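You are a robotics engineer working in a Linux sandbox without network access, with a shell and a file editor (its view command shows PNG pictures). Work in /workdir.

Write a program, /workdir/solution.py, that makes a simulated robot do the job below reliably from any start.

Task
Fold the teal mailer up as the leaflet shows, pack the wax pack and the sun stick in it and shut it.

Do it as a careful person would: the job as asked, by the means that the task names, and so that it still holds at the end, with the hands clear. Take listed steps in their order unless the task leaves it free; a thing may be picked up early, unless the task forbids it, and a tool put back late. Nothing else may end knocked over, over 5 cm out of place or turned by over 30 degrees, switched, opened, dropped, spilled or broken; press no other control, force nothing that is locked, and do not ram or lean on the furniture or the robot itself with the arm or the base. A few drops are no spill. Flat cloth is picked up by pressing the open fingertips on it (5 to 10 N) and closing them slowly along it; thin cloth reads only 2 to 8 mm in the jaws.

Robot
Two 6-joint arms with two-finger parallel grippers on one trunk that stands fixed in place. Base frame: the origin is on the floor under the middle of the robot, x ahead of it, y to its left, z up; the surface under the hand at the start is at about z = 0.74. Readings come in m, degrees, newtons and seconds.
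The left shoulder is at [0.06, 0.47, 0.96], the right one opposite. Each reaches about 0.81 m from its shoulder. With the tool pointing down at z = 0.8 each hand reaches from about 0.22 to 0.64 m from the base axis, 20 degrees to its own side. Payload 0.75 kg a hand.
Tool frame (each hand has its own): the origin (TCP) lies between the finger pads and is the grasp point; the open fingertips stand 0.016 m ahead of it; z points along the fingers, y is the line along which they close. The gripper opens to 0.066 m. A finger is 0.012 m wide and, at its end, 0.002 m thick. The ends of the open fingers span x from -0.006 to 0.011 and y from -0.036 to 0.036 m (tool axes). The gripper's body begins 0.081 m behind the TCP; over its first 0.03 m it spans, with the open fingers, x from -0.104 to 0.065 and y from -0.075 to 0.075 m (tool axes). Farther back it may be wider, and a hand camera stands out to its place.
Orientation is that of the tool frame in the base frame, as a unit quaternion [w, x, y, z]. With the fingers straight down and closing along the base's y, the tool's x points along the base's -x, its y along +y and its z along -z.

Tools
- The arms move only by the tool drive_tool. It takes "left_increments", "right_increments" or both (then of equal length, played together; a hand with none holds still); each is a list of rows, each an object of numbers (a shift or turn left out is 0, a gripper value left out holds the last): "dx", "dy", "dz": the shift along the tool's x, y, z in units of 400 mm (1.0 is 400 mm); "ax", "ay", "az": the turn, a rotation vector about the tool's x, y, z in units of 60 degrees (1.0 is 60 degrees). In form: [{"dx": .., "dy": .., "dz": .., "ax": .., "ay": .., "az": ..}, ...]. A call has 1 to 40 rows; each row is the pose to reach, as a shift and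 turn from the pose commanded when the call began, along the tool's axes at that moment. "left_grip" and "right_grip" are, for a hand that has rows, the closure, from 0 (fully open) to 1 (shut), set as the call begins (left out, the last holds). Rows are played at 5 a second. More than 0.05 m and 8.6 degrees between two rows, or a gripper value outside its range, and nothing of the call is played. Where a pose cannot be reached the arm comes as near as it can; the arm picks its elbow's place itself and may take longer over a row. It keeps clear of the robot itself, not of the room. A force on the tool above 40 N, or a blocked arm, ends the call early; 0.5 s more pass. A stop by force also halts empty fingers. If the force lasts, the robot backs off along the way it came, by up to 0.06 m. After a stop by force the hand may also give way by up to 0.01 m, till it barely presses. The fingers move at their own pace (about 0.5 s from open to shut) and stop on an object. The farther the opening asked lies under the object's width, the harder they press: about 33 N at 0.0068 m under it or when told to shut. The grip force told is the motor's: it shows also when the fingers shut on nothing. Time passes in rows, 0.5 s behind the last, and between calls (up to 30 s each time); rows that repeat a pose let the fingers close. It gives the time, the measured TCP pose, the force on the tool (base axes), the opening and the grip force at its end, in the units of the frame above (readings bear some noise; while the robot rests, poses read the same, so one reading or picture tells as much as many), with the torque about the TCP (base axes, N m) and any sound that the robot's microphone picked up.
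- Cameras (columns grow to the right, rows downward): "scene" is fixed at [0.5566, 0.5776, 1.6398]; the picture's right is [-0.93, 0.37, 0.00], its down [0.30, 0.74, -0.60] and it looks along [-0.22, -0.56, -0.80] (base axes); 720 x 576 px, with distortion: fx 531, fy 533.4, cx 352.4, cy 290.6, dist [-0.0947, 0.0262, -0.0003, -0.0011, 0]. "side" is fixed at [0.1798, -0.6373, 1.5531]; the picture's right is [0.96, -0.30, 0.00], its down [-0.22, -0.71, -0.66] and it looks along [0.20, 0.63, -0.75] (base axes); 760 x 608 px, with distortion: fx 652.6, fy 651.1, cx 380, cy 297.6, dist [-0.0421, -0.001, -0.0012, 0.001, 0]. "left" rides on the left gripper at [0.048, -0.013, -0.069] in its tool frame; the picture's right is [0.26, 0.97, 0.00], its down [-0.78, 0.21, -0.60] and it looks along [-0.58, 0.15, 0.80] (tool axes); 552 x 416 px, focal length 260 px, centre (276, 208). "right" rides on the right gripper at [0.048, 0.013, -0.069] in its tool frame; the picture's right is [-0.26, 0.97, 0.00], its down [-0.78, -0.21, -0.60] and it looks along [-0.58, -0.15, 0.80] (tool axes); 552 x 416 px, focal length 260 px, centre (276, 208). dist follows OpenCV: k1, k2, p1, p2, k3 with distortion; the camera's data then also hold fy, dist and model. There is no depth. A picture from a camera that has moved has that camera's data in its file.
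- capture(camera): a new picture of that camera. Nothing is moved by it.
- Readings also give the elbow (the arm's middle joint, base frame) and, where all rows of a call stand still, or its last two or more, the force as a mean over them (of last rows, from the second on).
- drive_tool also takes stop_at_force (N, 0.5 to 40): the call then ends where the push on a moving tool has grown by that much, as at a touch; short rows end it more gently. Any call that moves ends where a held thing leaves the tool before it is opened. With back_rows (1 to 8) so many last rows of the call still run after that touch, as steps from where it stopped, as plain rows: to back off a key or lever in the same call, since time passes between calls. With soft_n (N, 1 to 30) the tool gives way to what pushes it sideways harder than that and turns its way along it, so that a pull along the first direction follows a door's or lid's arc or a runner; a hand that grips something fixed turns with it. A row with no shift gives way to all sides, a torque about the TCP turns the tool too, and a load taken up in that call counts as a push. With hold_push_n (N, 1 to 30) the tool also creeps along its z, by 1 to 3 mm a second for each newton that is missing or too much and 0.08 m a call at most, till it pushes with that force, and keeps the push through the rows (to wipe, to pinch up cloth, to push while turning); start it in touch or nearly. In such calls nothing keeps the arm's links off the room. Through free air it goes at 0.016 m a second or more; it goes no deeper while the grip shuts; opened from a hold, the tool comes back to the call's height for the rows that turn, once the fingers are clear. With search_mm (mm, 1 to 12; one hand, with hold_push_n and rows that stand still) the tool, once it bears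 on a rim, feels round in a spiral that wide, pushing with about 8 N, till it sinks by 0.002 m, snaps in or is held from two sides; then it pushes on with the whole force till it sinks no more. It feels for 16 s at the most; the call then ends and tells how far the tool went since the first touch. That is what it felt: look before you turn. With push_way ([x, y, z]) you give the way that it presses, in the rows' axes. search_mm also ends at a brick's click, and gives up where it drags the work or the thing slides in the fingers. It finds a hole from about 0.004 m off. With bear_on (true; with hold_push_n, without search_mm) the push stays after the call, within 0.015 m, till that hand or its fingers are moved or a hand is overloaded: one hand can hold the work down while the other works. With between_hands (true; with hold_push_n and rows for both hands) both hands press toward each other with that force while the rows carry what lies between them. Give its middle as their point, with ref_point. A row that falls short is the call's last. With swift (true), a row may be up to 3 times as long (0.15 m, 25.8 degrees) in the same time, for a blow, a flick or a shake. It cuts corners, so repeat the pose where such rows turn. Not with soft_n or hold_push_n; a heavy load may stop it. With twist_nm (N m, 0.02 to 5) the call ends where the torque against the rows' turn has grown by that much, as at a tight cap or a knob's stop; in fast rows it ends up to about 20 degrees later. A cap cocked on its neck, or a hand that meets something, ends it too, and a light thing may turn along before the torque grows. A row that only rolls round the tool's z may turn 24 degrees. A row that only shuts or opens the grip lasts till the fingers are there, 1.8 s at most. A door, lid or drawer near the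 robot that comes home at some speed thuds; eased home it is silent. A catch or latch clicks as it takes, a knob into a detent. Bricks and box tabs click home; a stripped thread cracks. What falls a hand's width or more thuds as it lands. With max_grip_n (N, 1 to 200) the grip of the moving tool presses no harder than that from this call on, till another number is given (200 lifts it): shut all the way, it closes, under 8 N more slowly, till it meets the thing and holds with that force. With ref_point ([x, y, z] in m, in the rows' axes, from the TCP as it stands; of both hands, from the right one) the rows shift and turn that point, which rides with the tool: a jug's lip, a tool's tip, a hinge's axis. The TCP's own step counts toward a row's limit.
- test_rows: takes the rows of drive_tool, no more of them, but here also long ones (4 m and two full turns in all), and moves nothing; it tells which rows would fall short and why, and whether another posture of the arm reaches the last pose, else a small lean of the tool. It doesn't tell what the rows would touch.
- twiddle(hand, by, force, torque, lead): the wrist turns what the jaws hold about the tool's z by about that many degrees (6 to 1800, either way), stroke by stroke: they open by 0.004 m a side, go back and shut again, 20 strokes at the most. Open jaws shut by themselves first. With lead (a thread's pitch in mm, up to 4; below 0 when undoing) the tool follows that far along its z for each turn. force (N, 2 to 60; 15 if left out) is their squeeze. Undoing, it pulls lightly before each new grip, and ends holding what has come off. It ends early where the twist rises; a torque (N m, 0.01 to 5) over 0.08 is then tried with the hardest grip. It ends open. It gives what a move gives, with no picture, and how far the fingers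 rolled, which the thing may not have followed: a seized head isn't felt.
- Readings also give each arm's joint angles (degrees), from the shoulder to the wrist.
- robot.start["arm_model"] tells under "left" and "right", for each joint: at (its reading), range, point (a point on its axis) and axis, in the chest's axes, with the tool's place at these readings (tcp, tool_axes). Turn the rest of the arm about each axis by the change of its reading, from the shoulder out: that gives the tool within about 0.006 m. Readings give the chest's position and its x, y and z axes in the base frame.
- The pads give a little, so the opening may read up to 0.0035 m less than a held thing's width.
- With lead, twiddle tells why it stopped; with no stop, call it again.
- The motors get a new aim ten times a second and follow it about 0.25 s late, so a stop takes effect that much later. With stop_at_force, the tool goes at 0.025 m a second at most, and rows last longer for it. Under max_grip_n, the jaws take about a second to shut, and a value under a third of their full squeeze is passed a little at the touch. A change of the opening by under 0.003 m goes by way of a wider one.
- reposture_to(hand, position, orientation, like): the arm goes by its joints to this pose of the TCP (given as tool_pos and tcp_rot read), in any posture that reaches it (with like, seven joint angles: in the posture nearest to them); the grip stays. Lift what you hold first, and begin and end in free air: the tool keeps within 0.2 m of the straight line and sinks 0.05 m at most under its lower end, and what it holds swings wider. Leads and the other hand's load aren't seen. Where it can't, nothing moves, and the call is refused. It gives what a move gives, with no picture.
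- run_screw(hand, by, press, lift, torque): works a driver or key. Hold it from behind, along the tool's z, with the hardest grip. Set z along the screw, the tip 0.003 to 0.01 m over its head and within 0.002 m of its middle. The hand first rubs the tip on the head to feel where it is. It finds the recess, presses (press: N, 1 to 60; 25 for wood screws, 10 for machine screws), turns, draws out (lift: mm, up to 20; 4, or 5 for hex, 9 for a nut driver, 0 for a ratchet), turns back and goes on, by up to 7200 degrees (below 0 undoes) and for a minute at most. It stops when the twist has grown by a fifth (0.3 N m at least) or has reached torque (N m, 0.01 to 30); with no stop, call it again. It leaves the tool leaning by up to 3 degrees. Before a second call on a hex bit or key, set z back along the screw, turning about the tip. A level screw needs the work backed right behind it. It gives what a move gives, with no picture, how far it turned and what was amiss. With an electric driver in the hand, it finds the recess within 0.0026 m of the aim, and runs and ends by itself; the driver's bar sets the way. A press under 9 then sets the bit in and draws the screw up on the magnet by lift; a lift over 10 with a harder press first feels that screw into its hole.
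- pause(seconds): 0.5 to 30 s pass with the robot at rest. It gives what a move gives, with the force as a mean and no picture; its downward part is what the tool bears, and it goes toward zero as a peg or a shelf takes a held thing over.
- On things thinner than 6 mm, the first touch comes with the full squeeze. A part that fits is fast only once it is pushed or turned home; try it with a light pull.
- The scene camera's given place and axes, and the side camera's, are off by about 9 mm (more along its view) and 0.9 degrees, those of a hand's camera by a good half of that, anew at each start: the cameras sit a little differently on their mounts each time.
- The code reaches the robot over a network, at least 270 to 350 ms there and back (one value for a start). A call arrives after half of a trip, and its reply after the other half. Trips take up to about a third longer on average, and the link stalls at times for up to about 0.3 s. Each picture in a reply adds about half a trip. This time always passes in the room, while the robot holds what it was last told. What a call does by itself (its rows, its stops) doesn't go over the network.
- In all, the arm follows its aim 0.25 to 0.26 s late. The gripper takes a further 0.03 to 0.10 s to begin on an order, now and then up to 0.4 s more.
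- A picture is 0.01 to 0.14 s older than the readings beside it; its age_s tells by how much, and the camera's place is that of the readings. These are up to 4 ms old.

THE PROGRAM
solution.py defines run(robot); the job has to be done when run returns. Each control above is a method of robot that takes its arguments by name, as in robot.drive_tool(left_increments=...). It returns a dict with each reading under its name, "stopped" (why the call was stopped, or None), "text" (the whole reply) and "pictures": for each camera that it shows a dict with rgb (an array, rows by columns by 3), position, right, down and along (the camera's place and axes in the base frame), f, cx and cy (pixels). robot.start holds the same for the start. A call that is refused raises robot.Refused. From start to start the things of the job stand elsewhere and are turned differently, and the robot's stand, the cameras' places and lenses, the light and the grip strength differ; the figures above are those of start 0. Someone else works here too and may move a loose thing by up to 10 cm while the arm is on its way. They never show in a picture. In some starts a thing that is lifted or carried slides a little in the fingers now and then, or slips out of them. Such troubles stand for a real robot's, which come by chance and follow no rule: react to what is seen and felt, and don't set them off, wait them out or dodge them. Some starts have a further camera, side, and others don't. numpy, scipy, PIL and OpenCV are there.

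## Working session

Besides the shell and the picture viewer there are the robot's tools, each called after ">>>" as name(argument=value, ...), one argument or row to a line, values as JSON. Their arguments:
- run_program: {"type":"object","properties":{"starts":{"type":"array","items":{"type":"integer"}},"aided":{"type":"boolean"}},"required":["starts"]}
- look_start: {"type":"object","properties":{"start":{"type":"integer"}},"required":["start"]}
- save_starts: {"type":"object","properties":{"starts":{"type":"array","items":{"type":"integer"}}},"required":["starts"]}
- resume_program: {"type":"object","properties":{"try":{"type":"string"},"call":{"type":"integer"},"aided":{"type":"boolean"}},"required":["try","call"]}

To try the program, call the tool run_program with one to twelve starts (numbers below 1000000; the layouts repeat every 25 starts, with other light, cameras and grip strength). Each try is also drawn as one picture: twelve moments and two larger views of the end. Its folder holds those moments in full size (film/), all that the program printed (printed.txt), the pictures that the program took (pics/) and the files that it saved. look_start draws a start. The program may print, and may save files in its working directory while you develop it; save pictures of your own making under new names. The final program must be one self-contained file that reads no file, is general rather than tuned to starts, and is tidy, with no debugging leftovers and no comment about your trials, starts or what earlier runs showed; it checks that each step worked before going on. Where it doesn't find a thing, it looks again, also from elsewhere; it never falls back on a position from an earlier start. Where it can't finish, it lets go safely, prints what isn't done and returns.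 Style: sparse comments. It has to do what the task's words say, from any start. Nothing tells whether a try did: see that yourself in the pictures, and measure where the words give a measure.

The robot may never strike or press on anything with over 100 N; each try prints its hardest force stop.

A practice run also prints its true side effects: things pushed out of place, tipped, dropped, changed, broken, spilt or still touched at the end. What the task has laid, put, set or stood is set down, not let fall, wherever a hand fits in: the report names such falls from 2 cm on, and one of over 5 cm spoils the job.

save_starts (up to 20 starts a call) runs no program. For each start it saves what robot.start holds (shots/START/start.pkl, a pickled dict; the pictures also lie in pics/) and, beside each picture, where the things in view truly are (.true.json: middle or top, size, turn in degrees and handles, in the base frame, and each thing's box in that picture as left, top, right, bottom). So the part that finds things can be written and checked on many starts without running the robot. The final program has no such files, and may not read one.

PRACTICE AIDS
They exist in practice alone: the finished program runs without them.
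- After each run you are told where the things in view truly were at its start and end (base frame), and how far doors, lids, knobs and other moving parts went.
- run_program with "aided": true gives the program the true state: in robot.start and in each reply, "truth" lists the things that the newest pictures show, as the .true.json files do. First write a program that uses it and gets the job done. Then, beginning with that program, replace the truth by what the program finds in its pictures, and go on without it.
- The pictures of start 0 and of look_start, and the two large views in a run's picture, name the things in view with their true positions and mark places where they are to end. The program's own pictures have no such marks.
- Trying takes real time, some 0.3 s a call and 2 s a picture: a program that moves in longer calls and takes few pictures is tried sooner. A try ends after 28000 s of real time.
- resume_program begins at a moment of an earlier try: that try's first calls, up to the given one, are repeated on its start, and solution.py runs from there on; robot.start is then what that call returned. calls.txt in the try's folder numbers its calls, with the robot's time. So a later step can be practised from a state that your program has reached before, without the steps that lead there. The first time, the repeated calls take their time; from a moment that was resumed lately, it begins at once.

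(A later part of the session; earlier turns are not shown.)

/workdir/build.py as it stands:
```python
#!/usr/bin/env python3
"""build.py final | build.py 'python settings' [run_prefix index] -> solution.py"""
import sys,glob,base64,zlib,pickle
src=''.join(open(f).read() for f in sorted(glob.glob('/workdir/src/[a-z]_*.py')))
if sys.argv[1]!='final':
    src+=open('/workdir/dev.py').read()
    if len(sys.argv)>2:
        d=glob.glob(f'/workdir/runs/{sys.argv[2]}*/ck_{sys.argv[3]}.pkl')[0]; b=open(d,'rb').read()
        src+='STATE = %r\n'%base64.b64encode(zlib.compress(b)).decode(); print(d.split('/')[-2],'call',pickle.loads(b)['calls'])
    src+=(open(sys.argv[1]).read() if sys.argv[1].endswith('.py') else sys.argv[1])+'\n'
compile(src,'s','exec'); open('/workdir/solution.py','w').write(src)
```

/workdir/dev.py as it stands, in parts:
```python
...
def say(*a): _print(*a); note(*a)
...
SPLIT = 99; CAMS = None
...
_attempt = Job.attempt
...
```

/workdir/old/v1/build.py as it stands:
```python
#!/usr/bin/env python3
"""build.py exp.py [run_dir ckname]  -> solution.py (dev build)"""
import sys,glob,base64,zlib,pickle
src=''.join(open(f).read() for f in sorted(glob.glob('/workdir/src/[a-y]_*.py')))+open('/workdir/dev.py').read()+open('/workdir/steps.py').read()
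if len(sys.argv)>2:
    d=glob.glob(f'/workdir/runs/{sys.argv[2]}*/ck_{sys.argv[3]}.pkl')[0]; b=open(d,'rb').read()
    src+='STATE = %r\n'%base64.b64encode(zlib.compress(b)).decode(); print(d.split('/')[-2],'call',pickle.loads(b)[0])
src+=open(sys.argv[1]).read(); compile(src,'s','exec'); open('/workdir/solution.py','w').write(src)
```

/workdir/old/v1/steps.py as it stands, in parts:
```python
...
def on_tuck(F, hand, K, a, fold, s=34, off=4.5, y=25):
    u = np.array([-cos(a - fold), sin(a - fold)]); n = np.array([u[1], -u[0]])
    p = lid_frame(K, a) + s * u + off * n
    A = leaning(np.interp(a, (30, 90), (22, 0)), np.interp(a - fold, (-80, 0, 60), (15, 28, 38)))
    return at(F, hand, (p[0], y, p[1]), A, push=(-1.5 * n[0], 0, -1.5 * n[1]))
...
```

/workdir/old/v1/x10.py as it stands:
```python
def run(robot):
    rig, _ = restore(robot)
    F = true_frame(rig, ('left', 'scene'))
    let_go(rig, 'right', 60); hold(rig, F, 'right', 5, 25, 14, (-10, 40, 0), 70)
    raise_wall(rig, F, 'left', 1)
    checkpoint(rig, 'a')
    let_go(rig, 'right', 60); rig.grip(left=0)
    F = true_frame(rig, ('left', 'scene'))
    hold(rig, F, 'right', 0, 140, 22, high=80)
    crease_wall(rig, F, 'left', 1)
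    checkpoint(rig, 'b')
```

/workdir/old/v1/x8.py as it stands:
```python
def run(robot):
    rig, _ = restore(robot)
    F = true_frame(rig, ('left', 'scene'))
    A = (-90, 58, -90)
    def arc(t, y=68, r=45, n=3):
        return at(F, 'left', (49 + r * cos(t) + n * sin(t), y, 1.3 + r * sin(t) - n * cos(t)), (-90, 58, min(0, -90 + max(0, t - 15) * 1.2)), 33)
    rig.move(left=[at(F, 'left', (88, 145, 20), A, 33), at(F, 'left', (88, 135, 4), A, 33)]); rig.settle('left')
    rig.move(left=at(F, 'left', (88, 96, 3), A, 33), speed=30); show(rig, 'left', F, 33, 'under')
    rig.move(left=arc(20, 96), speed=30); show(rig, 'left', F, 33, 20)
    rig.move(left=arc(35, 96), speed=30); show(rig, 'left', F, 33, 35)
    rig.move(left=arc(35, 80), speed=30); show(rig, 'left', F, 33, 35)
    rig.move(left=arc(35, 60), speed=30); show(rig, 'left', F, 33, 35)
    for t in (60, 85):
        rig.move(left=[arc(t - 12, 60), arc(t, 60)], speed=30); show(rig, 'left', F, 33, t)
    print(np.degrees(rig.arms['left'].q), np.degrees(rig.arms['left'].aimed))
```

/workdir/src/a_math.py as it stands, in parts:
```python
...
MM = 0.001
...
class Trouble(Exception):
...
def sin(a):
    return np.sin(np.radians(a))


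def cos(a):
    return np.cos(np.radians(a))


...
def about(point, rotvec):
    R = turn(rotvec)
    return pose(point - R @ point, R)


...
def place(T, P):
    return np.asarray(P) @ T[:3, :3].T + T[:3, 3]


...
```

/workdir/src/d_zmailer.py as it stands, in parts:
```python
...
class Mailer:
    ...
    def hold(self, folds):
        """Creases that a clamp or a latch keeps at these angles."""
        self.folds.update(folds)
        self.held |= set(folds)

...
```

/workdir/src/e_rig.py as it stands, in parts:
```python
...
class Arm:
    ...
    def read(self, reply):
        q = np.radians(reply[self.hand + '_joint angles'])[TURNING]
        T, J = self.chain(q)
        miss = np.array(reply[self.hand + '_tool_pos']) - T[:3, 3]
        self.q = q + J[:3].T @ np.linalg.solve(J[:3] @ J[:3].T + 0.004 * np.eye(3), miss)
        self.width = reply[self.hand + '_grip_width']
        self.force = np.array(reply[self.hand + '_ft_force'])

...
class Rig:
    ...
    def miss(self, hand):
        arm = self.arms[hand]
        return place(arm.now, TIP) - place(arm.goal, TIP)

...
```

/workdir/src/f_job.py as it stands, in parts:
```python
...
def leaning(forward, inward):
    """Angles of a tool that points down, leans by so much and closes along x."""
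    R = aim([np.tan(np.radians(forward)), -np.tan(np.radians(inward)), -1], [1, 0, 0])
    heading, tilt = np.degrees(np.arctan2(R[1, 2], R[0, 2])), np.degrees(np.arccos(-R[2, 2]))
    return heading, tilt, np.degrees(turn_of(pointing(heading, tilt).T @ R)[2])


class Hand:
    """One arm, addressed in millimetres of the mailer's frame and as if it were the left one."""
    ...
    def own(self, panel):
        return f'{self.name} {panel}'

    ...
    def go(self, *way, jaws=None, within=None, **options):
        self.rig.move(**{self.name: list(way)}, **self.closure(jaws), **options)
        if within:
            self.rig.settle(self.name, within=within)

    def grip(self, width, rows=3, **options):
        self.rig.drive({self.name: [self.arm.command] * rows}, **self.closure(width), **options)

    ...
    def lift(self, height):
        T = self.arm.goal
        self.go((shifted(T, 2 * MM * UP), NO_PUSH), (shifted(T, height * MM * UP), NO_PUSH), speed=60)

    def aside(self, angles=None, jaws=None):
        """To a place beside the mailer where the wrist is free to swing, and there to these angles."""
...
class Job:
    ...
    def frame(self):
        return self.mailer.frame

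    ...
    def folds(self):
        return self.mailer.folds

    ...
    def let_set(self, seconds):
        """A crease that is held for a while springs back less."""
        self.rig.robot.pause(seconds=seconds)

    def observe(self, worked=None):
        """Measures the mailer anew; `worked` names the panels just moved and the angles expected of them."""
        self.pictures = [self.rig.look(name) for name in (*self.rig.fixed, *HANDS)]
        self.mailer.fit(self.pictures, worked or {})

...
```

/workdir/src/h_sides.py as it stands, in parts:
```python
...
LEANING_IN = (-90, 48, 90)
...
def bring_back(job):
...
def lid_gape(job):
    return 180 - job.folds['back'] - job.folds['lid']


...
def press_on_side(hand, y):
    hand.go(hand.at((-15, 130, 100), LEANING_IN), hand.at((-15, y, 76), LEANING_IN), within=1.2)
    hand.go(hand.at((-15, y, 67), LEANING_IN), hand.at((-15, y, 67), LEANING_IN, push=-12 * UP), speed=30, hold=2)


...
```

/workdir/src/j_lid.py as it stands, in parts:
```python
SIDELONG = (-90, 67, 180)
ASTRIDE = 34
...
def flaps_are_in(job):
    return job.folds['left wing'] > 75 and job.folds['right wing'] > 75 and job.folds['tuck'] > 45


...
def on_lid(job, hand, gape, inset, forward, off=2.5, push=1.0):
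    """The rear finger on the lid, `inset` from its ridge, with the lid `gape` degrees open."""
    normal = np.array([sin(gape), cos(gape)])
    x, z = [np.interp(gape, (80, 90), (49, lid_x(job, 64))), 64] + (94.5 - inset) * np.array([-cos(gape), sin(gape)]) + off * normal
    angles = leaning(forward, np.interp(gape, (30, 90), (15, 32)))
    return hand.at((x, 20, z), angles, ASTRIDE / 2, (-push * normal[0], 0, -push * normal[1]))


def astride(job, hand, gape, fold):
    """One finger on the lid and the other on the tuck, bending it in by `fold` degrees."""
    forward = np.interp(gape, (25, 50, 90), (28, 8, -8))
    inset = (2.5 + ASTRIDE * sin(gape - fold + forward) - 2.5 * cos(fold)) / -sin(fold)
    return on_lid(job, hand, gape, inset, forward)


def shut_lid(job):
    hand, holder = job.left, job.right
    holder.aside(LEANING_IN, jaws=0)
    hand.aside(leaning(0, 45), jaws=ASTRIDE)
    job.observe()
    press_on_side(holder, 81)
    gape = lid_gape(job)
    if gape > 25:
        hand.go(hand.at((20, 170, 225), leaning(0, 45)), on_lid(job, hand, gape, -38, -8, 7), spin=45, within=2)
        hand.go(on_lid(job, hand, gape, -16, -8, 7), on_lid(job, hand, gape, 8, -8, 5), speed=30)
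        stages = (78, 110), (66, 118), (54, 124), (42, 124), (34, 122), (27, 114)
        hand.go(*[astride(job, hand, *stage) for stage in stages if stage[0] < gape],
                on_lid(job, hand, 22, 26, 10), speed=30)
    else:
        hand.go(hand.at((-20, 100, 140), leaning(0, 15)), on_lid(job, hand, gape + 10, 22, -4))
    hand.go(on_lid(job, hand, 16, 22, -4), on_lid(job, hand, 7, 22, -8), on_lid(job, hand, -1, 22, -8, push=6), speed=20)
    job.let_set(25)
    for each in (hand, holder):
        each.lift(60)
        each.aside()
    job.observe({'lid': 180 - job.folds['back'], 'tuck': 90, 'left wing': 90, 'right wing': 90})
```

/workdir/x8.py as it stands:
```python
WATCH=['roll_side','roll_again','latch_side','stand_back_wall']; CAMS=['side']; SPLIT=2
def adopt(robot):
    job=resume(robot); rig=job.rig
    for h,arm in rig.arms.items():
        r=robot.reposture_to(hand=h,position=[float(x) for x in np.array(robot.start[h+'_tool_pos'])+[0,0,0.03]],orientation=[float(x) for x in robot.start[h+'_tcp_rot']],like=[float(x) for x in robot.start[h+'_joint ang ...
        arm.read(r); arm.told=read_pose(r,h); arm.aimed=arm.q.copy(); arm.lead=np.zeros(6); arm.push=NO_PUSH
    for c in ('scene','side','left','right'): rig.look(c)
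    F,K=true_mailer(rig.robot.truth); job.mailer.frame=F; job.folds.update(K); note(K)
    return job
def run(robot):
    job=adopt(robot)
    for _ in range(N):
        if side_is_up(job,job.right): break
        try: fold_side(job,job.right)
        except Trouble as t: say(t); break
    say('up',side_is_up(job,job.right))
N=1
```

View /workdir/tmp/a.png

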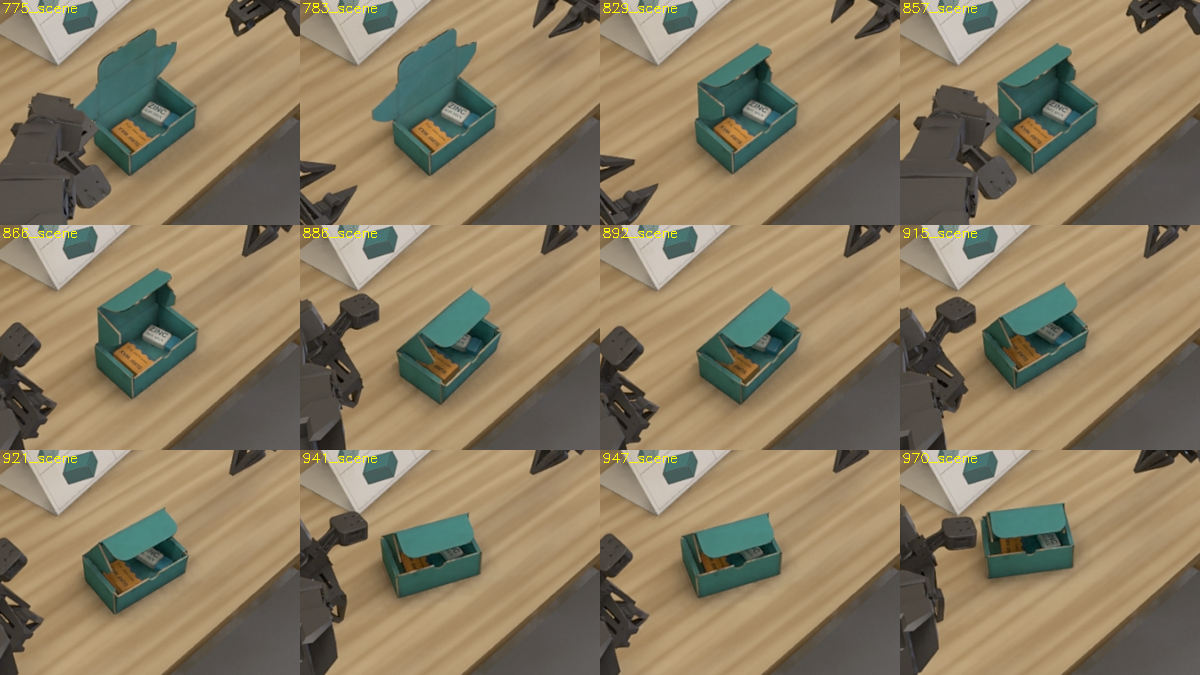

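```bash
cd /workdir; ./build.py 'STOP=1'; python3 - <<'EOF'
s=open('x8.py').read()
head=s[s.index('def adopt'):s.index('def run')]
open('x10.py','w').write("WATCH=['shut_lid','press_on_side','bend_tuck','open_lid']; CAMS=['side','left']; SPLIT=1\n"+head+"""def run(robot):
    job=adopt(robot)
    for h in job.hands.values():
        job.mailer.hold({h.own('outer'): 90, h.own('top'): 88, h.own('inner'): 92, h.own('front ear'): 90, h.own('back ear'): 90, h.own('wing'): 95})
    Job.let_set=lambda job,s: None
    for _ in range(N):
        try: shut_lid(job)
        except Trouble as t: say(t); break
        if lid_gape(job)<7: break
    say('gape',lid_gape(job))
N=1
""")
EOF
```

```text
(no output)
```

>>> run_program(
  starts=[519,521],
  aided=true,
)

```text
start 519: the program ran to its end; ended at 69 s after 38 calls; force stops 0; side effects: none; picture: runs/088_start519/film.png
truly, at the start (base frame, m): teal mailer middle [0.412, -0.06, 0.741], turned 102.0 degrees; wax pack middle [0.317, 0.288, 0.75], turned 150.0 degrees; teal mailer inside top [0.408, -0.061, 0.743], turned 102.0 degrees; sun stick middle [0.355, -0.314, 0.749], turned -104.0 degrees; teal mailer right inner wall middle [0.372, 0.12, 0.741], turned to -0.0 degrees (shut 90.0, open 0.0); teal mailer right wall top middle [0.379, 0.086, 0.741], turned to -0.0 degrees (shut 90.0, open 0.0); teal mailer right outer wall middle [0.387, 0.052, 0.741], turned to -0.0 degrees (shut 90.0, open 0.0); teal mailer right back ear middle [0.313, 0.022, 0.741], turned to 0.0 degrees (shut 90.0, open 0.0); teal mailer right front ear middle [0.467, 0.056, 0.741], turned to -0.0 degrees (shut 90.0, open 0.0); teal mailer right lid wing middle [0.236, -0.001, 0.741], turned to 0.0 degrees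 (shut 90.0, open 0.0); teal mailer left inner wall middle [0.451, -0.239, 0.741], turned to -0.0 degrees (shut 90.0, open 0.0); teal mailer left wall top middle [0.444, -0.206, 0.741], turned to -0.0 degrees (shut 90.0, open 0.0); teal mailer left back ear middle [0.356, -0.176, 0.741], turned to 0.0 degrees (shut 90.0, open 0.0); teal mailer left outer wall middle [0.436, -0.172, 0.741], turned to -0.0 degrees (shut 90.0, open 0.0); teal mailer back wall middle [0.333, -0.077, 0.741], turned to -0.0 degrees (shut 90.0, open 0.0); teal mailer left lid wing middle [0.277, -0.187, 0.741], turned to 0.0 degrees (shut 90.0, open 0.0)
truly, at the end (base frame, m): teal mailer middle [0.412, -0.06, 0.741], turned 102.0 degrees; wax pack middle [0.317, 0.288, 0.75], turned 150.0 degrees; teal mailer inside top [0.408, -0.061, 0.743], turned 102.0 degrees; sun stick middle [0.355, -0.314, 0.749], turned -104.0 degrees; teal mailer left lid wing middle [0.277, -0.187, 0.741], turned to 0.0 degrees (shut 90.0, open 0.0); teal mailer left inner wall middle [0.451, -0.239, 0.741], turned to -0.0 degrees (shut 90.0, open 0.0); teal mailer left back ear middle [0.356, -0.176, 0.741], turned to 0.0 degrees (shut 90.0, open 0.0); teal mailer left wall top middle [0.444, -0.206, 0.741], turned to -0.0 degrees (shut 90.0, open 0.0); teal mailer left outer wall middle [0.436, -0.172, 0.741], turned to -0.0 degrees (shut 90.0, open 0.0); teal mailer tuck flap middle [0.182, -0.11, 0.741], turned to -0.0 degrees (shut 90.0, open 0.0); teal mailer lid middle [0.256, -0.094, 0.741], turned to -0.0 degrees (shut 90.0, open 0.0); teal mailer back wall middle [0.333, -0.077, 0.741], turned to -0.0 degrees (shut 90.0, open 0.0); teal mailer left front ear middle [0.511, -0.142, 0.741], turned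 to -0.0 degrees (shut 90.0, open 0.0)
truly, parts that move: teal mailer right inner wall turns from 90 (shut) to 0 (open) degrees: -0 at the start, -0 to -0 on the way, -0 at the end; teal mailer right wall top turns from 90 (shut) to 0 (open) degrees: -0 at the start, -0 to -0 on the way, -0 at the end; teal mailer right outer wall turns from 90 (shut) to 0 (open) degrees: -0 at the start, -0 to -0 on the way, -0 at the end; teal mailer right back ear turns from 90 (shut) to 0 (open) degrees: 0 at the start, 0 to 0 on the way, 0 at the end; teal mailer right front ear turns from 90 (shut) to 0 (open) degrees: -0 at the start, -0 to -0 on the way, -0 at the end; teal mailer right lid wing turns from 90 (shut) to 0 (open) degrees: 0 at the start, 0 to 0 on the way, 0 at the end; teal mailer left inner wall turns from 90 (shut) to 0 (open) degrees: -0 at the start, -0 to -0 on the way, -0 at the end; teal mailer left wall top turns from 90 (shut) to 0 (open) degrees: -0 at the start, -0 to -0 on the way, -0 at the end
calls 38 clock 66.5 F=-2 B=1 Lid=0 Tk=0 lo=-0 lt=0 li=0 lfe=-1 lbe=0 lw=-1 ro=0 rt=-0 ri=-1 rfe=-0 rbe=1 rw=0

start 521: the program ran to its end; ended at 66 s after 38 calls; force stops 0; side effects: none; picture: runs/088_start521/film.png
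truly, at the start (base frame, m): teal mailer middle [0.343, -0.077, 0.741], turned -103.0 degrees; wax pack middle [0.525, 0.271, 0.75], turned 118.0 degrees; teal mailer inside top [0.346, -0.077, 0.743], turned -103.0 degrees; sun stick middle [0.588, -0.312, 0.749], turned 152.0 degrees; teal mailer right lid wing middle [0.475, -0.206, 0.741], turned to 0.0 degrees (shut 90.0, open 0.0); teal mailer right back ear middle [0.396, -0.193, 0.741], turned to 0.0 degrees (shut 90.0, open 0.0); teal mailer right wall top middle [0.308, -0.222, 0.741], turned to -0.0 degrees (shut 90.0, open 0.0); teal mailer right outer wall middle [0.316, -0.188, 0.741], turned to -0.0 degrees (shut 90.0, open 0.0); teal mailer right inner wall middle [0.3, -0.255, 0.741], turned to -0.0 degrees (shut 90.0, open 0.0); teal mailer lid middle [0.498, -0.114, 0.741], turned to -0.0 degrees (shut 90.0, open 0.0); teal mailer back wall middle [0.421, -0.095, 0.741], turned to -0.0 degrees (shut 90.0, open 0.0); teal mailer tuck flap middle [0.571, -0.131, 0.741], turned to -0.0 degrees (shut 90.0, open 0.0); teal mailer right front ear middle [0.242, -0.157, 0.741], turned to -0.0 degrees (shut 90.0, open 0.0); teal mailer left lid wing middle [0.519, -0.021, 0.741], turned to 0.0 degrees (shut 90.0, open 0.0); teal mailer left back ear middle [0.443, 0.004, 0.741], turned to 0.0 degrees (shut 90.0, open 0.0); teal mailer front wall middle [0.265, -0.058, 0.741], turned to 0.0 degrees (shut 90.0, open 0.0)
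truly, at the end (base frame, m): teal mailer middle [0.343, -0.077, 0.741], turned -103.0 degrees; wax pack middle [0.525, 0.271, 0.75], turned 118.0 degrees; teal mailer inside top [0.346, -0.077, 0.743], turned -103.0 degrees; sun stick middle [0.588, -0.312, 0.749], turned 152.0 degrees; teal mailer right inner wall middle [0.3, -0.255, 0.741], turned to -0.0 degrees (shut 90.0, open 0.0); teal mailer right wall top middle [0.308, -0.222, 0.741], turned to -0.0 degrees (shut 90.0, open 0.0); teal mailer right outer wall middle [0.316, -0.188, 0.741], turned to -0.0 degrees (shut 90.0, open 0.0); teal mailer right back ear middle [0.396, -0.193, 0.741], turned to 0.0 degrees (shut 90.0, open 0.0); teal mailer right front ear middle [0.242, -0.157, 0.741], turned to -0.0 degrees (shut 90.0, open 0.0); teal mailer right lid wing middle [0.475, -0.206, 0.741], turned to 0.0 degrees (shut 90.0, open 0.0); teal mailer left inner wall middle [0.385, 0.102, 0.741], turned to -0.0 degrees (shut 90.0, open 0.0); teal mailer back wall middle [0.421, -0.095, 0.741], turned to -0.0 degrees (shut 90.0, open 0.0); teal mailer front wall middle [0.265, -0.058, 0.741], turned to 0.0 degrees (shut 90.0, open 0.0)
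truly, parts that move: teal mailer right lid wing turns from 90 (shut) to 0 (open) degrees: 0 at the start, 0 to 0 on the way, 0 at the end; teal mailer right back ear turns from 90 (shut) to 0 (open) degrees: 0 at the start, 0 to 0 on the way, 0 at the end; teal mailer right wall top turns from 90 (shut) to 0 (open) degrees: -0 at the start, -0 to -0 on the way, -0 at the end; teal mailer right outer wall turns from 90 (shut) to 0 (open) degrees: -0 at the start, -0 to -0 on the way, -0 at the end; teal mailer right inner wall turns from 90 (shut) to 0 (open) degrees: -0 at the start, -0 to -0 on the way, -0 at the end; teal mailer lid turns from 90 (shut) to 0 (open) degrees: -0 at the start, -0 to -0 on the way, -0 at the end; teal mailer back wall turns from 90 (shut) to 0 (open) degrees: -0 at the start, -0 to -0 on the way, -0 at the end; teal mailer tuck flap turns from 90 (shut) to 0 (open) degrees: -0 at the start, -0 to -0 on the way, -0 at the end
calls 38 clock 62.9 F=2 B=-2 Lid=2 Tk=-2 lo=0 lt=0 li=0 lfe=1 lbe=-0 lw=1 ro=0 rt=-0 ri=-0 rfe=-0 rbe=-0 rw=0
```

```bash
cd /workdir; cat runs/088_start519/full.txt runs/088_start521/full.txt | cut -c1-160; ./build.py x10.py 088_start519 1
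```

```text
== 0 finding the mailer (call 0, 0 s)
[38] survey:1093  | 412 -60 -168  || err 0.2 -0.3 0.3 
   [38] sun stick  356 -317 -106 || err 2.7 1.7 -2.0 z=0.749 tilt=0 box: 110 236 64
   [38] wax pack  318 288 -31 || err -1.1 -0.1 -0.8 z=0.75 tilt=0 box: 18 -360 -42
== 1 making room for the sun stick (call 38, 66 s)
calls 38 clock 66.5 F=-2 B=1 Lid=0 Tk=0 lo=-0 lt=0 li=0 lfe=-1 lbe=0 lw=-1 ro=0 rt=-0 ri=-1 rfe=-0 rbe=1 rw=0
== 0 finding the mailer (call 0, 0 s)
[38] survey:1093  | 343 -77 -13  || err -5.6 -0.9 -0.9 
   [38] sun stick  580 -314 150 || err 6.6 5.8 -2.0 z=0.749 tilt=0 box: 300 -168 166
   [38] wax pack  522 270 -59 || err 0.1 3.4 2.8 z=0.75 tilt=0 box: 99 382 132
== 1 making room for the sun stick (call 38, 63 s)
calls 38 clock 62.9 F=2 B=-2 Lid=2 Tk=-2 lo=0 lt=0 li=0 lfe=1 lbe=-0 lw=1 ro=0 rt=-0 ri=-0 rfe=-0 rbe=-0 rw=0
088_start519 call 38
```

>>> resume_program(
  try="087_start519",
  call=646,
  aided=true,
)

```text
start 519: the program ran to its end; ended at 1521 s after 96 calls; force stops 0; side effects: none; picture: runs/089_start519/film.png
truly, at the start (base frame, m): teal mailer middle [0.412, -0.06, 0.741], turned 102.0 degrees; wax pack middle [0.317, 0.288, 0.75], turned 150.0 degrees; teal mailer inside top [0.408, -0.061, 0.743], turned 102.0 degrees; sun stick middle [0.355, -0.314, 0.749], turned -104.0 degrees; teal mailer right inner wall middle [0.372, 0.12, 0.741], turned to -0.0 degrees (shut 90.0, open 0.0); teal mailer right wall top middle [0.379, 0.086, 0.741], turned to -0.0 degrees (shut 90.0, open 0.0); teal mailer right outer wall middle [0.387, 0.052, 0.741], turned to -0.0 degrees (shut 90.0, open 0.0); teal mailer right back ear middle [0.313, 0.022, 0.741], turned to 0.0 degrees (shut 90.0, open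 0.0); teal mailer right front ear middle [0.467, 0.056, 0.741], turned to -0.0 degrees (shut 90.0, open 0.0); teal mailer right lid wing middle [0.236, -0.001, 0.741], turned to 0.0 degrees (shut 90.0, open 0.0); teal mailer left inner wall middle [0.451, -0.239, 0.741], turned to -0.0 degrees (shut 90.0, open 0.0); teal mailer left wall top middle [0.444, -0.206, 0.741], turned to -0.0 degrees (shut 90.0, open 0.0); teal mailer left back ear middle [0.356, -0.176, 0.741], turned to 0.0 degrees (shut 90.0, open 0.0); teal mailer left outer wall middle [0.436, -0.172, 0.741], turned to -0.0 degrees (shut 90.0, open 0.0); teal mailer back wall middle [0.333, -0.077, 0.741], turned to -0.0 degrees (shut 90.0, open 0.0); teal mailer left lid wing middle [0.277, -0.187, 0.741], turned to 0.0 degrees (shut 90.0, open 0.0)
truly, at the end (base frame, m): teal mailer middle [0.405, -0.011, 0.741], turned -89.0 degrees; teal mailer left wall top middle [0.403, 0.069, 0.804], turned to 91.8 degrees (shut 90.0, open 0.0); teal mailer right wall top middle [0.406, -0.091, 0.804], turned to 93.8 degrees (shut 90.0, open 0.0); teal mailer left outer wall middle [0.403, 0.072, 0.773], turned to 89.6 degrees (shut 90.0, open 0.0); teal mailer left front ear middle [0.373, 0.068, 0.773], turned to 89.4 degrees (shut 90.0, open 0.0); teal mailer left inner wall middle [0.403, 0.065, 0.774], turned to 87.6 degrees (shut 90.0, open 0.0); teal mailer left lid wing middle [0.405, 0.06, 0.779], turned to 93.4 degrees (shut 90.0, open 0.0); teal mailer right outer wall middle [0.406, -0.095, 0.773], turned to 89.6 degrees (shut 90.0, open 0.0); teal mailer right front ear middle [0.375, -0.092, 0.773], turned to 89.4 degrees (shut 90.0, open 0.0); teal mailer right inner wall middle [0.406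, -0.088, 0.773], turned to 85.5 degrees (shut 90.0, open 0.0); teal mailer right lid wing middle [0.407, -0.082, 0.779], turned to 92.7 degrees (shut 90.0, open 0.0); teal mailer lid middle [0.405, -0.011, 0.802], turned to 91.4 degrees (shut 90.0, open 0.0); teal mailer tuck flap middle [0.358, -0.012, 0.772], turned to 88.0 degrees (shut 90.0, open 0.0); teal mailer front wall middle [0.353, -0.012, 0.773], turned to 84.5 degrees (shut 90.0, open 0.0); teal mailer back wall middle [0.453, -0.01, 0.773], turned to 91.2 degrees (shut 90.0, open 0.0)
truly, parts that move: teal mailer right inner wall turns from 90 (shut) to 0 (open) degrees: -0 at the start, -0 to 109 on the way, 85.5 at the end; teal mailer right wall top turns from 90 (shut) to 0 (open) degrees: -0 at the start, -0.7 to 99 on the way, 93.8 at the end; teal mailer right outer wall turns from 90 (shut) to 0 (open) degrees: -0 at the start, -0.2 to 90.7 on the way, 89.6 at the end; teal mailer right back ear turns from 90 (shut) to 0 (open) degrees: 0 at the start, -27.8 to 172 on the way, 89.4 at the end; teal mailer right front ear turns from 90 (shut) to 0 (open) degrees: -0 at the start, -19 to 163 on the way, 89.4 at the end; teal mailer right lid wing turns from 90 (shut) to 0 (open) degrees: 0 at the start, -0.9 to 172 on the way, 92.7 at the end; teal mailer left inner wall turns from 90 (shut) to 0 (open) degrees: -0 at the start, -0 to 109.2 on the way, 87.6 at the end; teal mailer left wall top turns from 90 (shut) to 0 (open) degrees: -0 at the start, -0 to 98.5 on the way, 91.8 at the end
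gape -21.188469539880558
```

```bash
cd /workdir; cut -c1-190 runs/089_start519/full.txt
```

```text
{'left wing': 93.4, 'right wing': 92.7, 'left top': 91.8, 'right top': 93.7, 'right outer': 89.6, 'right front ear': 89.4, 'left outer': 89.5, 'left front ear': 89.4, 'right inner': 85.7, 'l
[51] shut_lid:1789 F=89 B=87 Tk=67 lo=90 lt=92 li=88 lfe=89 lbe=90 lw=93 ro=90 rt=94 ri=86 rfe=89 rbe=89 rw=93 | 403 -10 2  || err 0.2 -0.2 -0.5 rt-6 ri+6
     [52] press_on_side:1491 r tip [-12.7 125.2 106.9] miss [ 2.3 -4.8  6.9] f [-6.  4.  3.] w 0.1  | 403 -10 2/0
     [59] press_on_side:1491 r tip [-15.   80.7  78.1] miss [-0.  -0.3  2.1] f [ 0. -0. -0.] w 0.1  | 403 -10 2/0
     [62] press_on_side:1492 r tip [-15.7  80.5  70.3] miss [-0.7 -0.5  3.3] f [-6.  4.  3.] w 0.1  | 403 -10 2/0
     [65] press_on_side:1492 r tip [-16.2  81.3  65.5] miss [-1.2  0.3 -1.5] f [-2.  1. 11.] w 0.1  | 403 -10 2/0
     [68] shut_lid:1793 l tip [ 19.5 168.4 230.2] miss [-0.5 -1.6  5.2] f [-7.  4. -1.] w 33.6  | 403 -10 2/0
     [75] shut_lid:1793 l tip [ 45.3  20.4 194.4] miss [ 0.7 -0.6 -3.7] f [ 10. -11.  -0.] w 33.6  | 403 -10 2/0
     [78] shut_lid:1794 l tip [ 45.8  18.7 181.1] miss [ 1.6 -2.4  5. ] f [0. 0. 3.] w 33.6  | 403 -10 2/0
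     [81] shut_lid:1794 l tip [ 42.3  17.8 159.7] miss [ 0.5 -3.3  7.6] f [ 2. -1.  5.] w 33.7 Tk=94 | 403 -10 2/0
     [84] shut_lid:1796 l tip [ 21.1  17.9 148.3] miss [ 2.7 -2.5  7.5] f [10. -8.  1.] w 33.6 Tk=101 Lid=13 | 403 -10 2/0
     [87] shut_lid:1796 l tip [  8.3  16.3 136.7] miss [ 2.  -3.5  9.1] f [ 8. -8.  2.] w 33.7 Tk=110 Lid=17 B=91 | 403 -10 2/0
     [90] shut_lid:1796 l tip [  0.3  15.  126.8] miss [ 2.9 -4.4 12.4] f [ 7. -8.  3.] w 34.4 Tk=114 Lid=26 | 403 -10 2/0
     [93] shut_lid:1796 l tip [-11.   14.1 115.9] miss [ 0.4 -4.6 12.8] f [ 5. -8.  4.] w 34.4 Lid=38 | 403 -10 2/0
     [96] shut_lid:1796 l tip [-16.7  13.3 108.1] miss [ 0.3 -5.1 13. ] f [ 2. -4.  3.] w 34.2 Lid=45 | 403 -10 2/0
     [99] shut_lid:1796 l tip [-21.   13.6 102.1] miss [ 3.  -4.5 13. ] f [ 1. -2.  6.] w 34.3 Tk=111 Lid=51 | 403 -10 2/0
   [102] STOP shut_lid:1796 stopped in row 4 (left hand): the held thing left the tool; the commanded pose is now the measured one
     [103] shut_lid:1796 l tip [-28.1  18.6  92.6] miss [ 2.2 -0.7  3.3] f [-2.  7.  3.] w 34.1 Tk=102 Lid=63 F=84 | 405 -11 1/0
     [106] shut_lid:1800 l tip [-32.5  20.8  89.8] miss [4.4 0.5 2.3] f [-4.  7.  2.] w 34.0 Lid=70 | 405 -11 1/0
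     [109] shut_lid:1800 l tip [-36.6  21.7  78.8] miss [2.9 1.1 1.2] f [-6.  8.  3.] w 33.6 Lid=80 Tk=96 | 405 -11 1/0
     [112] shut_lid:1800 l tip [-39.   23.2  65. ] miss [ 1.4  2.6 -2.5] f [ 3. -4. 10.] w 33.2 Lid=92 Tk=88 | 405 -11 1/0
     [115] shut_lid:1803 l tip [-40.3  24.2  66. ] miss [ 0.   3.6 -3.4] f [-1.  1. -4.] w 33.3  | 405 -11 1/0
     [118] shut_lid:1803 l tip [-40.6  23.5 122.4] miss [-0.3  2.9 -5. ] f [-0.  2. -5.] w 33.3  | 405 -11 1/0
     [122] shut_lid:1803 r tip [-15.5  78.5  68.7] miss [-0.5 -2.5 -0.3] f [ 3. -3. -5.] w 0.1  | 405 -11 1/0
     [125] shut_lid:1803 r tip [-17.9  81.6 124.4] miss [-2.9  0.6 -2.6] f [-0. -1. -5.] w 0.1  | 405 -11 1/0
[132] shut_lid:1805  | 405 -11 1  || err -0.3 0.1 -0.4 rt-6 ri+6 Lid+19
gape -21.188469539880558
```

```bash
cd /workdir; cp -r src old/src_c; python3 - <<'EOF'
p='src/j_lid.py'; s=open(p).read()
old=s[s.index("def shut_lid"):]
new='''def on_tuck(job, hand, gape, fold, y=49):
    """The jaws across the tuck, from the side."""
    x, z = 49 - 94.5 * cos(gape), 64 + 94.5 * sin(gape)
    T, push = hand.at((x, y, z + 32), (-90, 76, 180))
    return about(place(job.frame, np.array([x, 0, z]) * MM), -job.frame[:3, 1] * np.radians(90 - gape + fold)) @ T, push


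def reopen_lid(job):
    """Takes a lid that has sprung back half open by its tuck, and bends it back till it stands upright again."""
    hand, holder = job.right, job.left
    holder.aside(LEANING_IN, jaws=0)
    hand.aside(SIDELONG, jaws=34)
    job.observe({'tuck': 55})
    gape, fold = lid_gape(job), min(job.folds['tuck'], gape_and(job))
    press_on_side(holder, 81)
    hand.go(on_tuck(job, hand, gape, fold, 150), on_tuck(job, hand, gape, fold, 95), spin=45, within=2)
    hand.go(on_tuck(job, hand, gape, fold), speed=50)
    hand.grip(0)
    if hand.arm.width < 0.4 * MM:
        raise Trouble('the tuck is not between the fingers')
    hand.go(*[on_tuck(job, hand, *stage) for stage in np.linspace((gape, fold), (132, 98), 7)[1:]], speed=60)
    job.let_set(10)
    hand.go(*[on_tuck(job, hand, *stage) for stage in ((118, 90), (104, 76), (90, 62))], speed=60)
    hand.grip(30, rows=2)
    hand.go(on_tuck(job, hand, 90, 62, 140))
    holder.lift(40)
    for each in (hand, holder):
        each.aside()
    job.observe({'lid': 0, 'tuck': 58})
    bring_back(job)


def shut_lid(job):
    hand, holder = job.left, job.right
    if 25 < lid_gape(job) < 70:
        reopen_lid(job)
    holder.aside(LEANING_IN, jaws=0)
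    hand.aside(leaning(0, 45), jaws=ASTRIDE)
    job.observe()
    press_on_side(holder, 81)
    gape = lid_gape(job)
    if gape > 25:
        hand.go(hand.at((20, 170, 225), leaning(0, 45)), on_lid(job, hand, gape, -38, -8, 7), spin=45, within=2)
        hand.go(on_lid(job, hand, gape, -16, -8, 7), on_lid(job, hand, gape, 8, -8, 5), speed=30)
        stages = (78, 110), (66, 118), (54, 122), (42, 122), (34, 120), (27, 116)
        hand.go(*[astride(job, hand, *stage) for stage in stages if stage[0] < gape], speed=30)
        lag = np.clip(job.rig.miss(hand.name)[2] / MM, 0, 10)
        hand.go(astride(job, hand, 24 - lag, 114), on_lid(job, hand, 20, 26, 10), speed=30)
    else:
        hand.go(hand.at((-20, 100, 140), leaning(0, 15)), on_lid(job, hand, gape + 10, 22, -4))
    hand.go(on_lid(job, hand, 16, 22, -4), on_lid(job, hand, 7, 22, -8), on_lid(job, hand, -1, 22, -8, push=6), speed=20)
    job.let_set(25)
    for each in (hand, holder):
        each.lift(60)
        each.aside()
    job.observe({'lid': 180 - job.folds['back'], 'tuck': 90, 'left wing': 90, 'right wing': 90})


'''.replace("min(job.folds['tuck'], gape_and(job))","job.folds['tuck']")
s=s.replace(old,new); open(p,'w').write(s)
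s=open('x8.py').read()
head=s[s.index('def adopt'):s.index('def run')]
open('x10.py','w').write("WATCH=['shut_lid','reopen_lid']; CAMS=['side']; SPLIT=3\n"+head+"""def sabotage(job):
    hand,holder=job.left,job.right
    holder.aside(LEANING_IN, jaws=0); hand.aside(leaning(0, 45), jaws=0); job.observe(); press_on_side(holder, 81)
    def f(g,i,fw,off=2.5,push=1.0):
        n=np.array([sin(g),cos(g)]); x,z=[49,64]+(94.5-i)*np.array([-cos(g),sin(g)])+off*n
        return hand.at((x,20,z),leaning(fw,np.interp(g,(30,90),(15,32))),0,(-push*n[0],0,-push*n[1]))
    hand.go(hand.at((40, 170, 225), leaning(0, 45)), f(92,-38,-8,12), f(92,10,-8,12), spin=45)
    hand.go(*[f(g,14,-8) for g in (80,65,50,35,20,8)], f(0,14,-8,push=6), speed=50)
    job.let_set(25)
    for each in (hand, holder): each.lift(60); each.aside()
    job.observe({'lid': 180 - job.folds['back'], 'tuck': 90, 'left wing': 90, 'right wing': 90})
_shut=shut_lid
def run(robot):
    job=adopt(robot)
    for h in job.hands.values():
        job.mailer.hold({h.own('outer'): 90, h.own('top'): 88, h.own('inner'): 92, h.own('front ear'): 90, h.own('back ear'): 90, h.own('wing'): 95})
    if SAB: sabotage(job)
    if OFF is not None:
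        at=Hand.at
        Hand.at=lambda hand,point,*a,**k: at(hand,np.array(point)+(np.array(OFF) if hand.name=='left' else 0),*a,**k)
    _attempt(job,'lid',partial(shut_lid,job),lambda: lid_gape(job)<7,N)
    say('gape',lid_gape(job))
N=1; SAB=True; OFF=None
""")
EOF
./build.py x10.py 088_start519 1
```

```text
088_start519 call 38
```

>>> resume_program(
  try="087_start519",
  call=646,
  aided=true,
)

```text
start 519: the program ran to its end; ended at 1547 s after 56 calls; force stops 0; side effects: none; picture: runs/090_start519/film.png
truly, at the start (base frame, m): teal mailer middle [0.412, -0.06, 0.741], turned 102.0 degrees; wax pack middle [0.317, 0.288, 0.75], turned 150.0 degrees; teal mailer inside top [0.408, -0.061, 0.743], turned 102.0 degrees; sun stick middle [0.355, -0.314, 0.749], turned -104.0 degrees; teal mailer right inner wall middle [0.372, 0.12, 0.741], turned to -0.0 degrees (shut 90.0, open 0.0); teal mailer right wall top middle [0.379, 0.086, 0.741], turned to -0.0 degrees (shut 90.0, open 0.0); teal mailer right outer wall middle [0.387, 0.052, 0.741], turned to -0.0 degrees (shut 90.0, open 0.0); teal mailer right back ear middle [0.313, 0.022, 0.741], turned to 0.0 degrees (shut 90.0, open 0.0); teal mailer right front ear middle [0.467, 0.056, 0.741], turned to -0.0 degrees (shut 90.0, open 0.0); teal mailer right lid wing middle [0.236, -0.001, 0.741], turned to 0.0 degrees (shut 90.0, open 0.0); teal mailer left inner wall middle [0.451, -0.239, 0.741], turned to -0.0 degrees (shut 90.0, open 0.0); teal mailer left wall top middle [0.444, -0.206, 0.741], turned to -0.0 degrees (shut 90.0, open 0.0); teal mailer left back ear middle [0.356, -0.176, 0.741], turned to 0.0 degrees (shut 90.0, open 0.0); teal mailer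 left outer wall middle [0.436, -0.172, 0.741], turned to -0.0 degrees (shut 90.0, open 0.0); teal mailer back wall middle [0.333, -0.077, 0.741], turned to -0.0 degrees (shut 90.0, open 0.0); teal mailer left lid wing middle [0.277, -0.187, 0.741], turned to 0.0 degrees (shut 90.0, open 0.0)
truly, at the end (base frame, m): teal mailer middle [0.331, -0.019, 0.741], turned -43.0 degrees; wax pack middle [0.312, 0.001, 0.753], turned 46.0 degrees; sun stick middle [0.36, -0.036, 0.752], turned 56.0 degrees; teal mailer left lid wing middle [0.29, 0.041, 0.846], turned to 93.4 degrees (shut 90.0, open 0.0); teal mailer lid middle [0.357, 0.009, 0.851], turned to 10.2 degrees (shut 90.0, open 0.0); teal mailer right outer wall middle [0.392, -0.076, 0.773], turned to 89.6 degrees (shut 90.0, open 0.0); teal mailer left wall top middle [0.273, 0.036, 0.804], turned to 91.5 degrees (shut 90.0, open 0.0); teal mailer right inner wall middle [0.387, -0.071, 0.773], turned to 86.1 degrees (shut 90.0, open 0.0); teal mailer left outer wall middle [0.27, 0.038, 0.773], turned to 89.6 degrees (shut 90.0, open 0.0); teal mailer back wall middle [0.364, 0.017, 0.773], turned to 91.2 degrees (shut 90.0, open 0.0); teal mailer tuck flap middle [0.332, -0.017, 0.903], turned to 66.5 degrees (shut 90.0, open 0.0); teal mailer front wall middle [0.298, -0.055, 0.773], turned to 89.2 degrees (shut 90.0, open 0.0)
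truly, parts that move: teal mailer right inner wall turns from 90 (shut) to 0 (open) degrees: -0 at the start, -0 to 86.1 on the way, 86.1 at the end; teal mailer right wall top turns from 90 (shut) to 0 (open) degrees: -0 at the start, -0 to 93.7 on the way, 93.2 at the end; teal mailer right outer wall turns from 90 (shut) to 0 (open) degrees: -0 at the start, -0 to 89.6 on the way, 89.6 at the end; teal mailer right back ear turns from 90 (shut) to 0 (open) degrees: 0 at the start, 0 to 0 on the way, 0 at the end; teal mailer right front ear turns from 90 (shut) to 0 (open) degrees: -0 at the start, -0 to 89.6 on the way, 89.6 at the end; teal mailer right lid wing turns from 90 (shut) to 0 (open) degrees: 0 at the start, 0 to 92.9 on the way, 92.9 at the end; teal mailer left inner wall turns from 90 (shut) to 0 (open) degrees: -0 at the start, -0 to 87.9 on the way, 87.9 at the end; teal mailer left wall top turns from 90 (shut) to 0 (open) degrees: -0 at the start, -0 to 91.8 on the way, 91.5 at the end
[80] lid: the left wrist is at its limit
gape 78.88453058348652
```

```bash
cd /workdir; tail -n +3 runs/090_start519/full.txt | cut -c1-170
```

```text
[67] sabotage:2011 B=91 Lid=11 | 331 -19 47  || err 1.3 0.4 -0.4 rt-5 ri+6
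[74] shut_lid:1823  | 331 -19 47  || err 0.9 0.6 -0.4 rt-5 ri+6
[80] lid: the left wrist is at its limit
[92] attempt:1028  | 331 -19 47  || err 0.7 0.9 -0.4 rt-5 ri+6
   [92] sun stick  NOT FOUND 
   [92] wax pack  NOT FOUND 
gape 78.88453058348652
```

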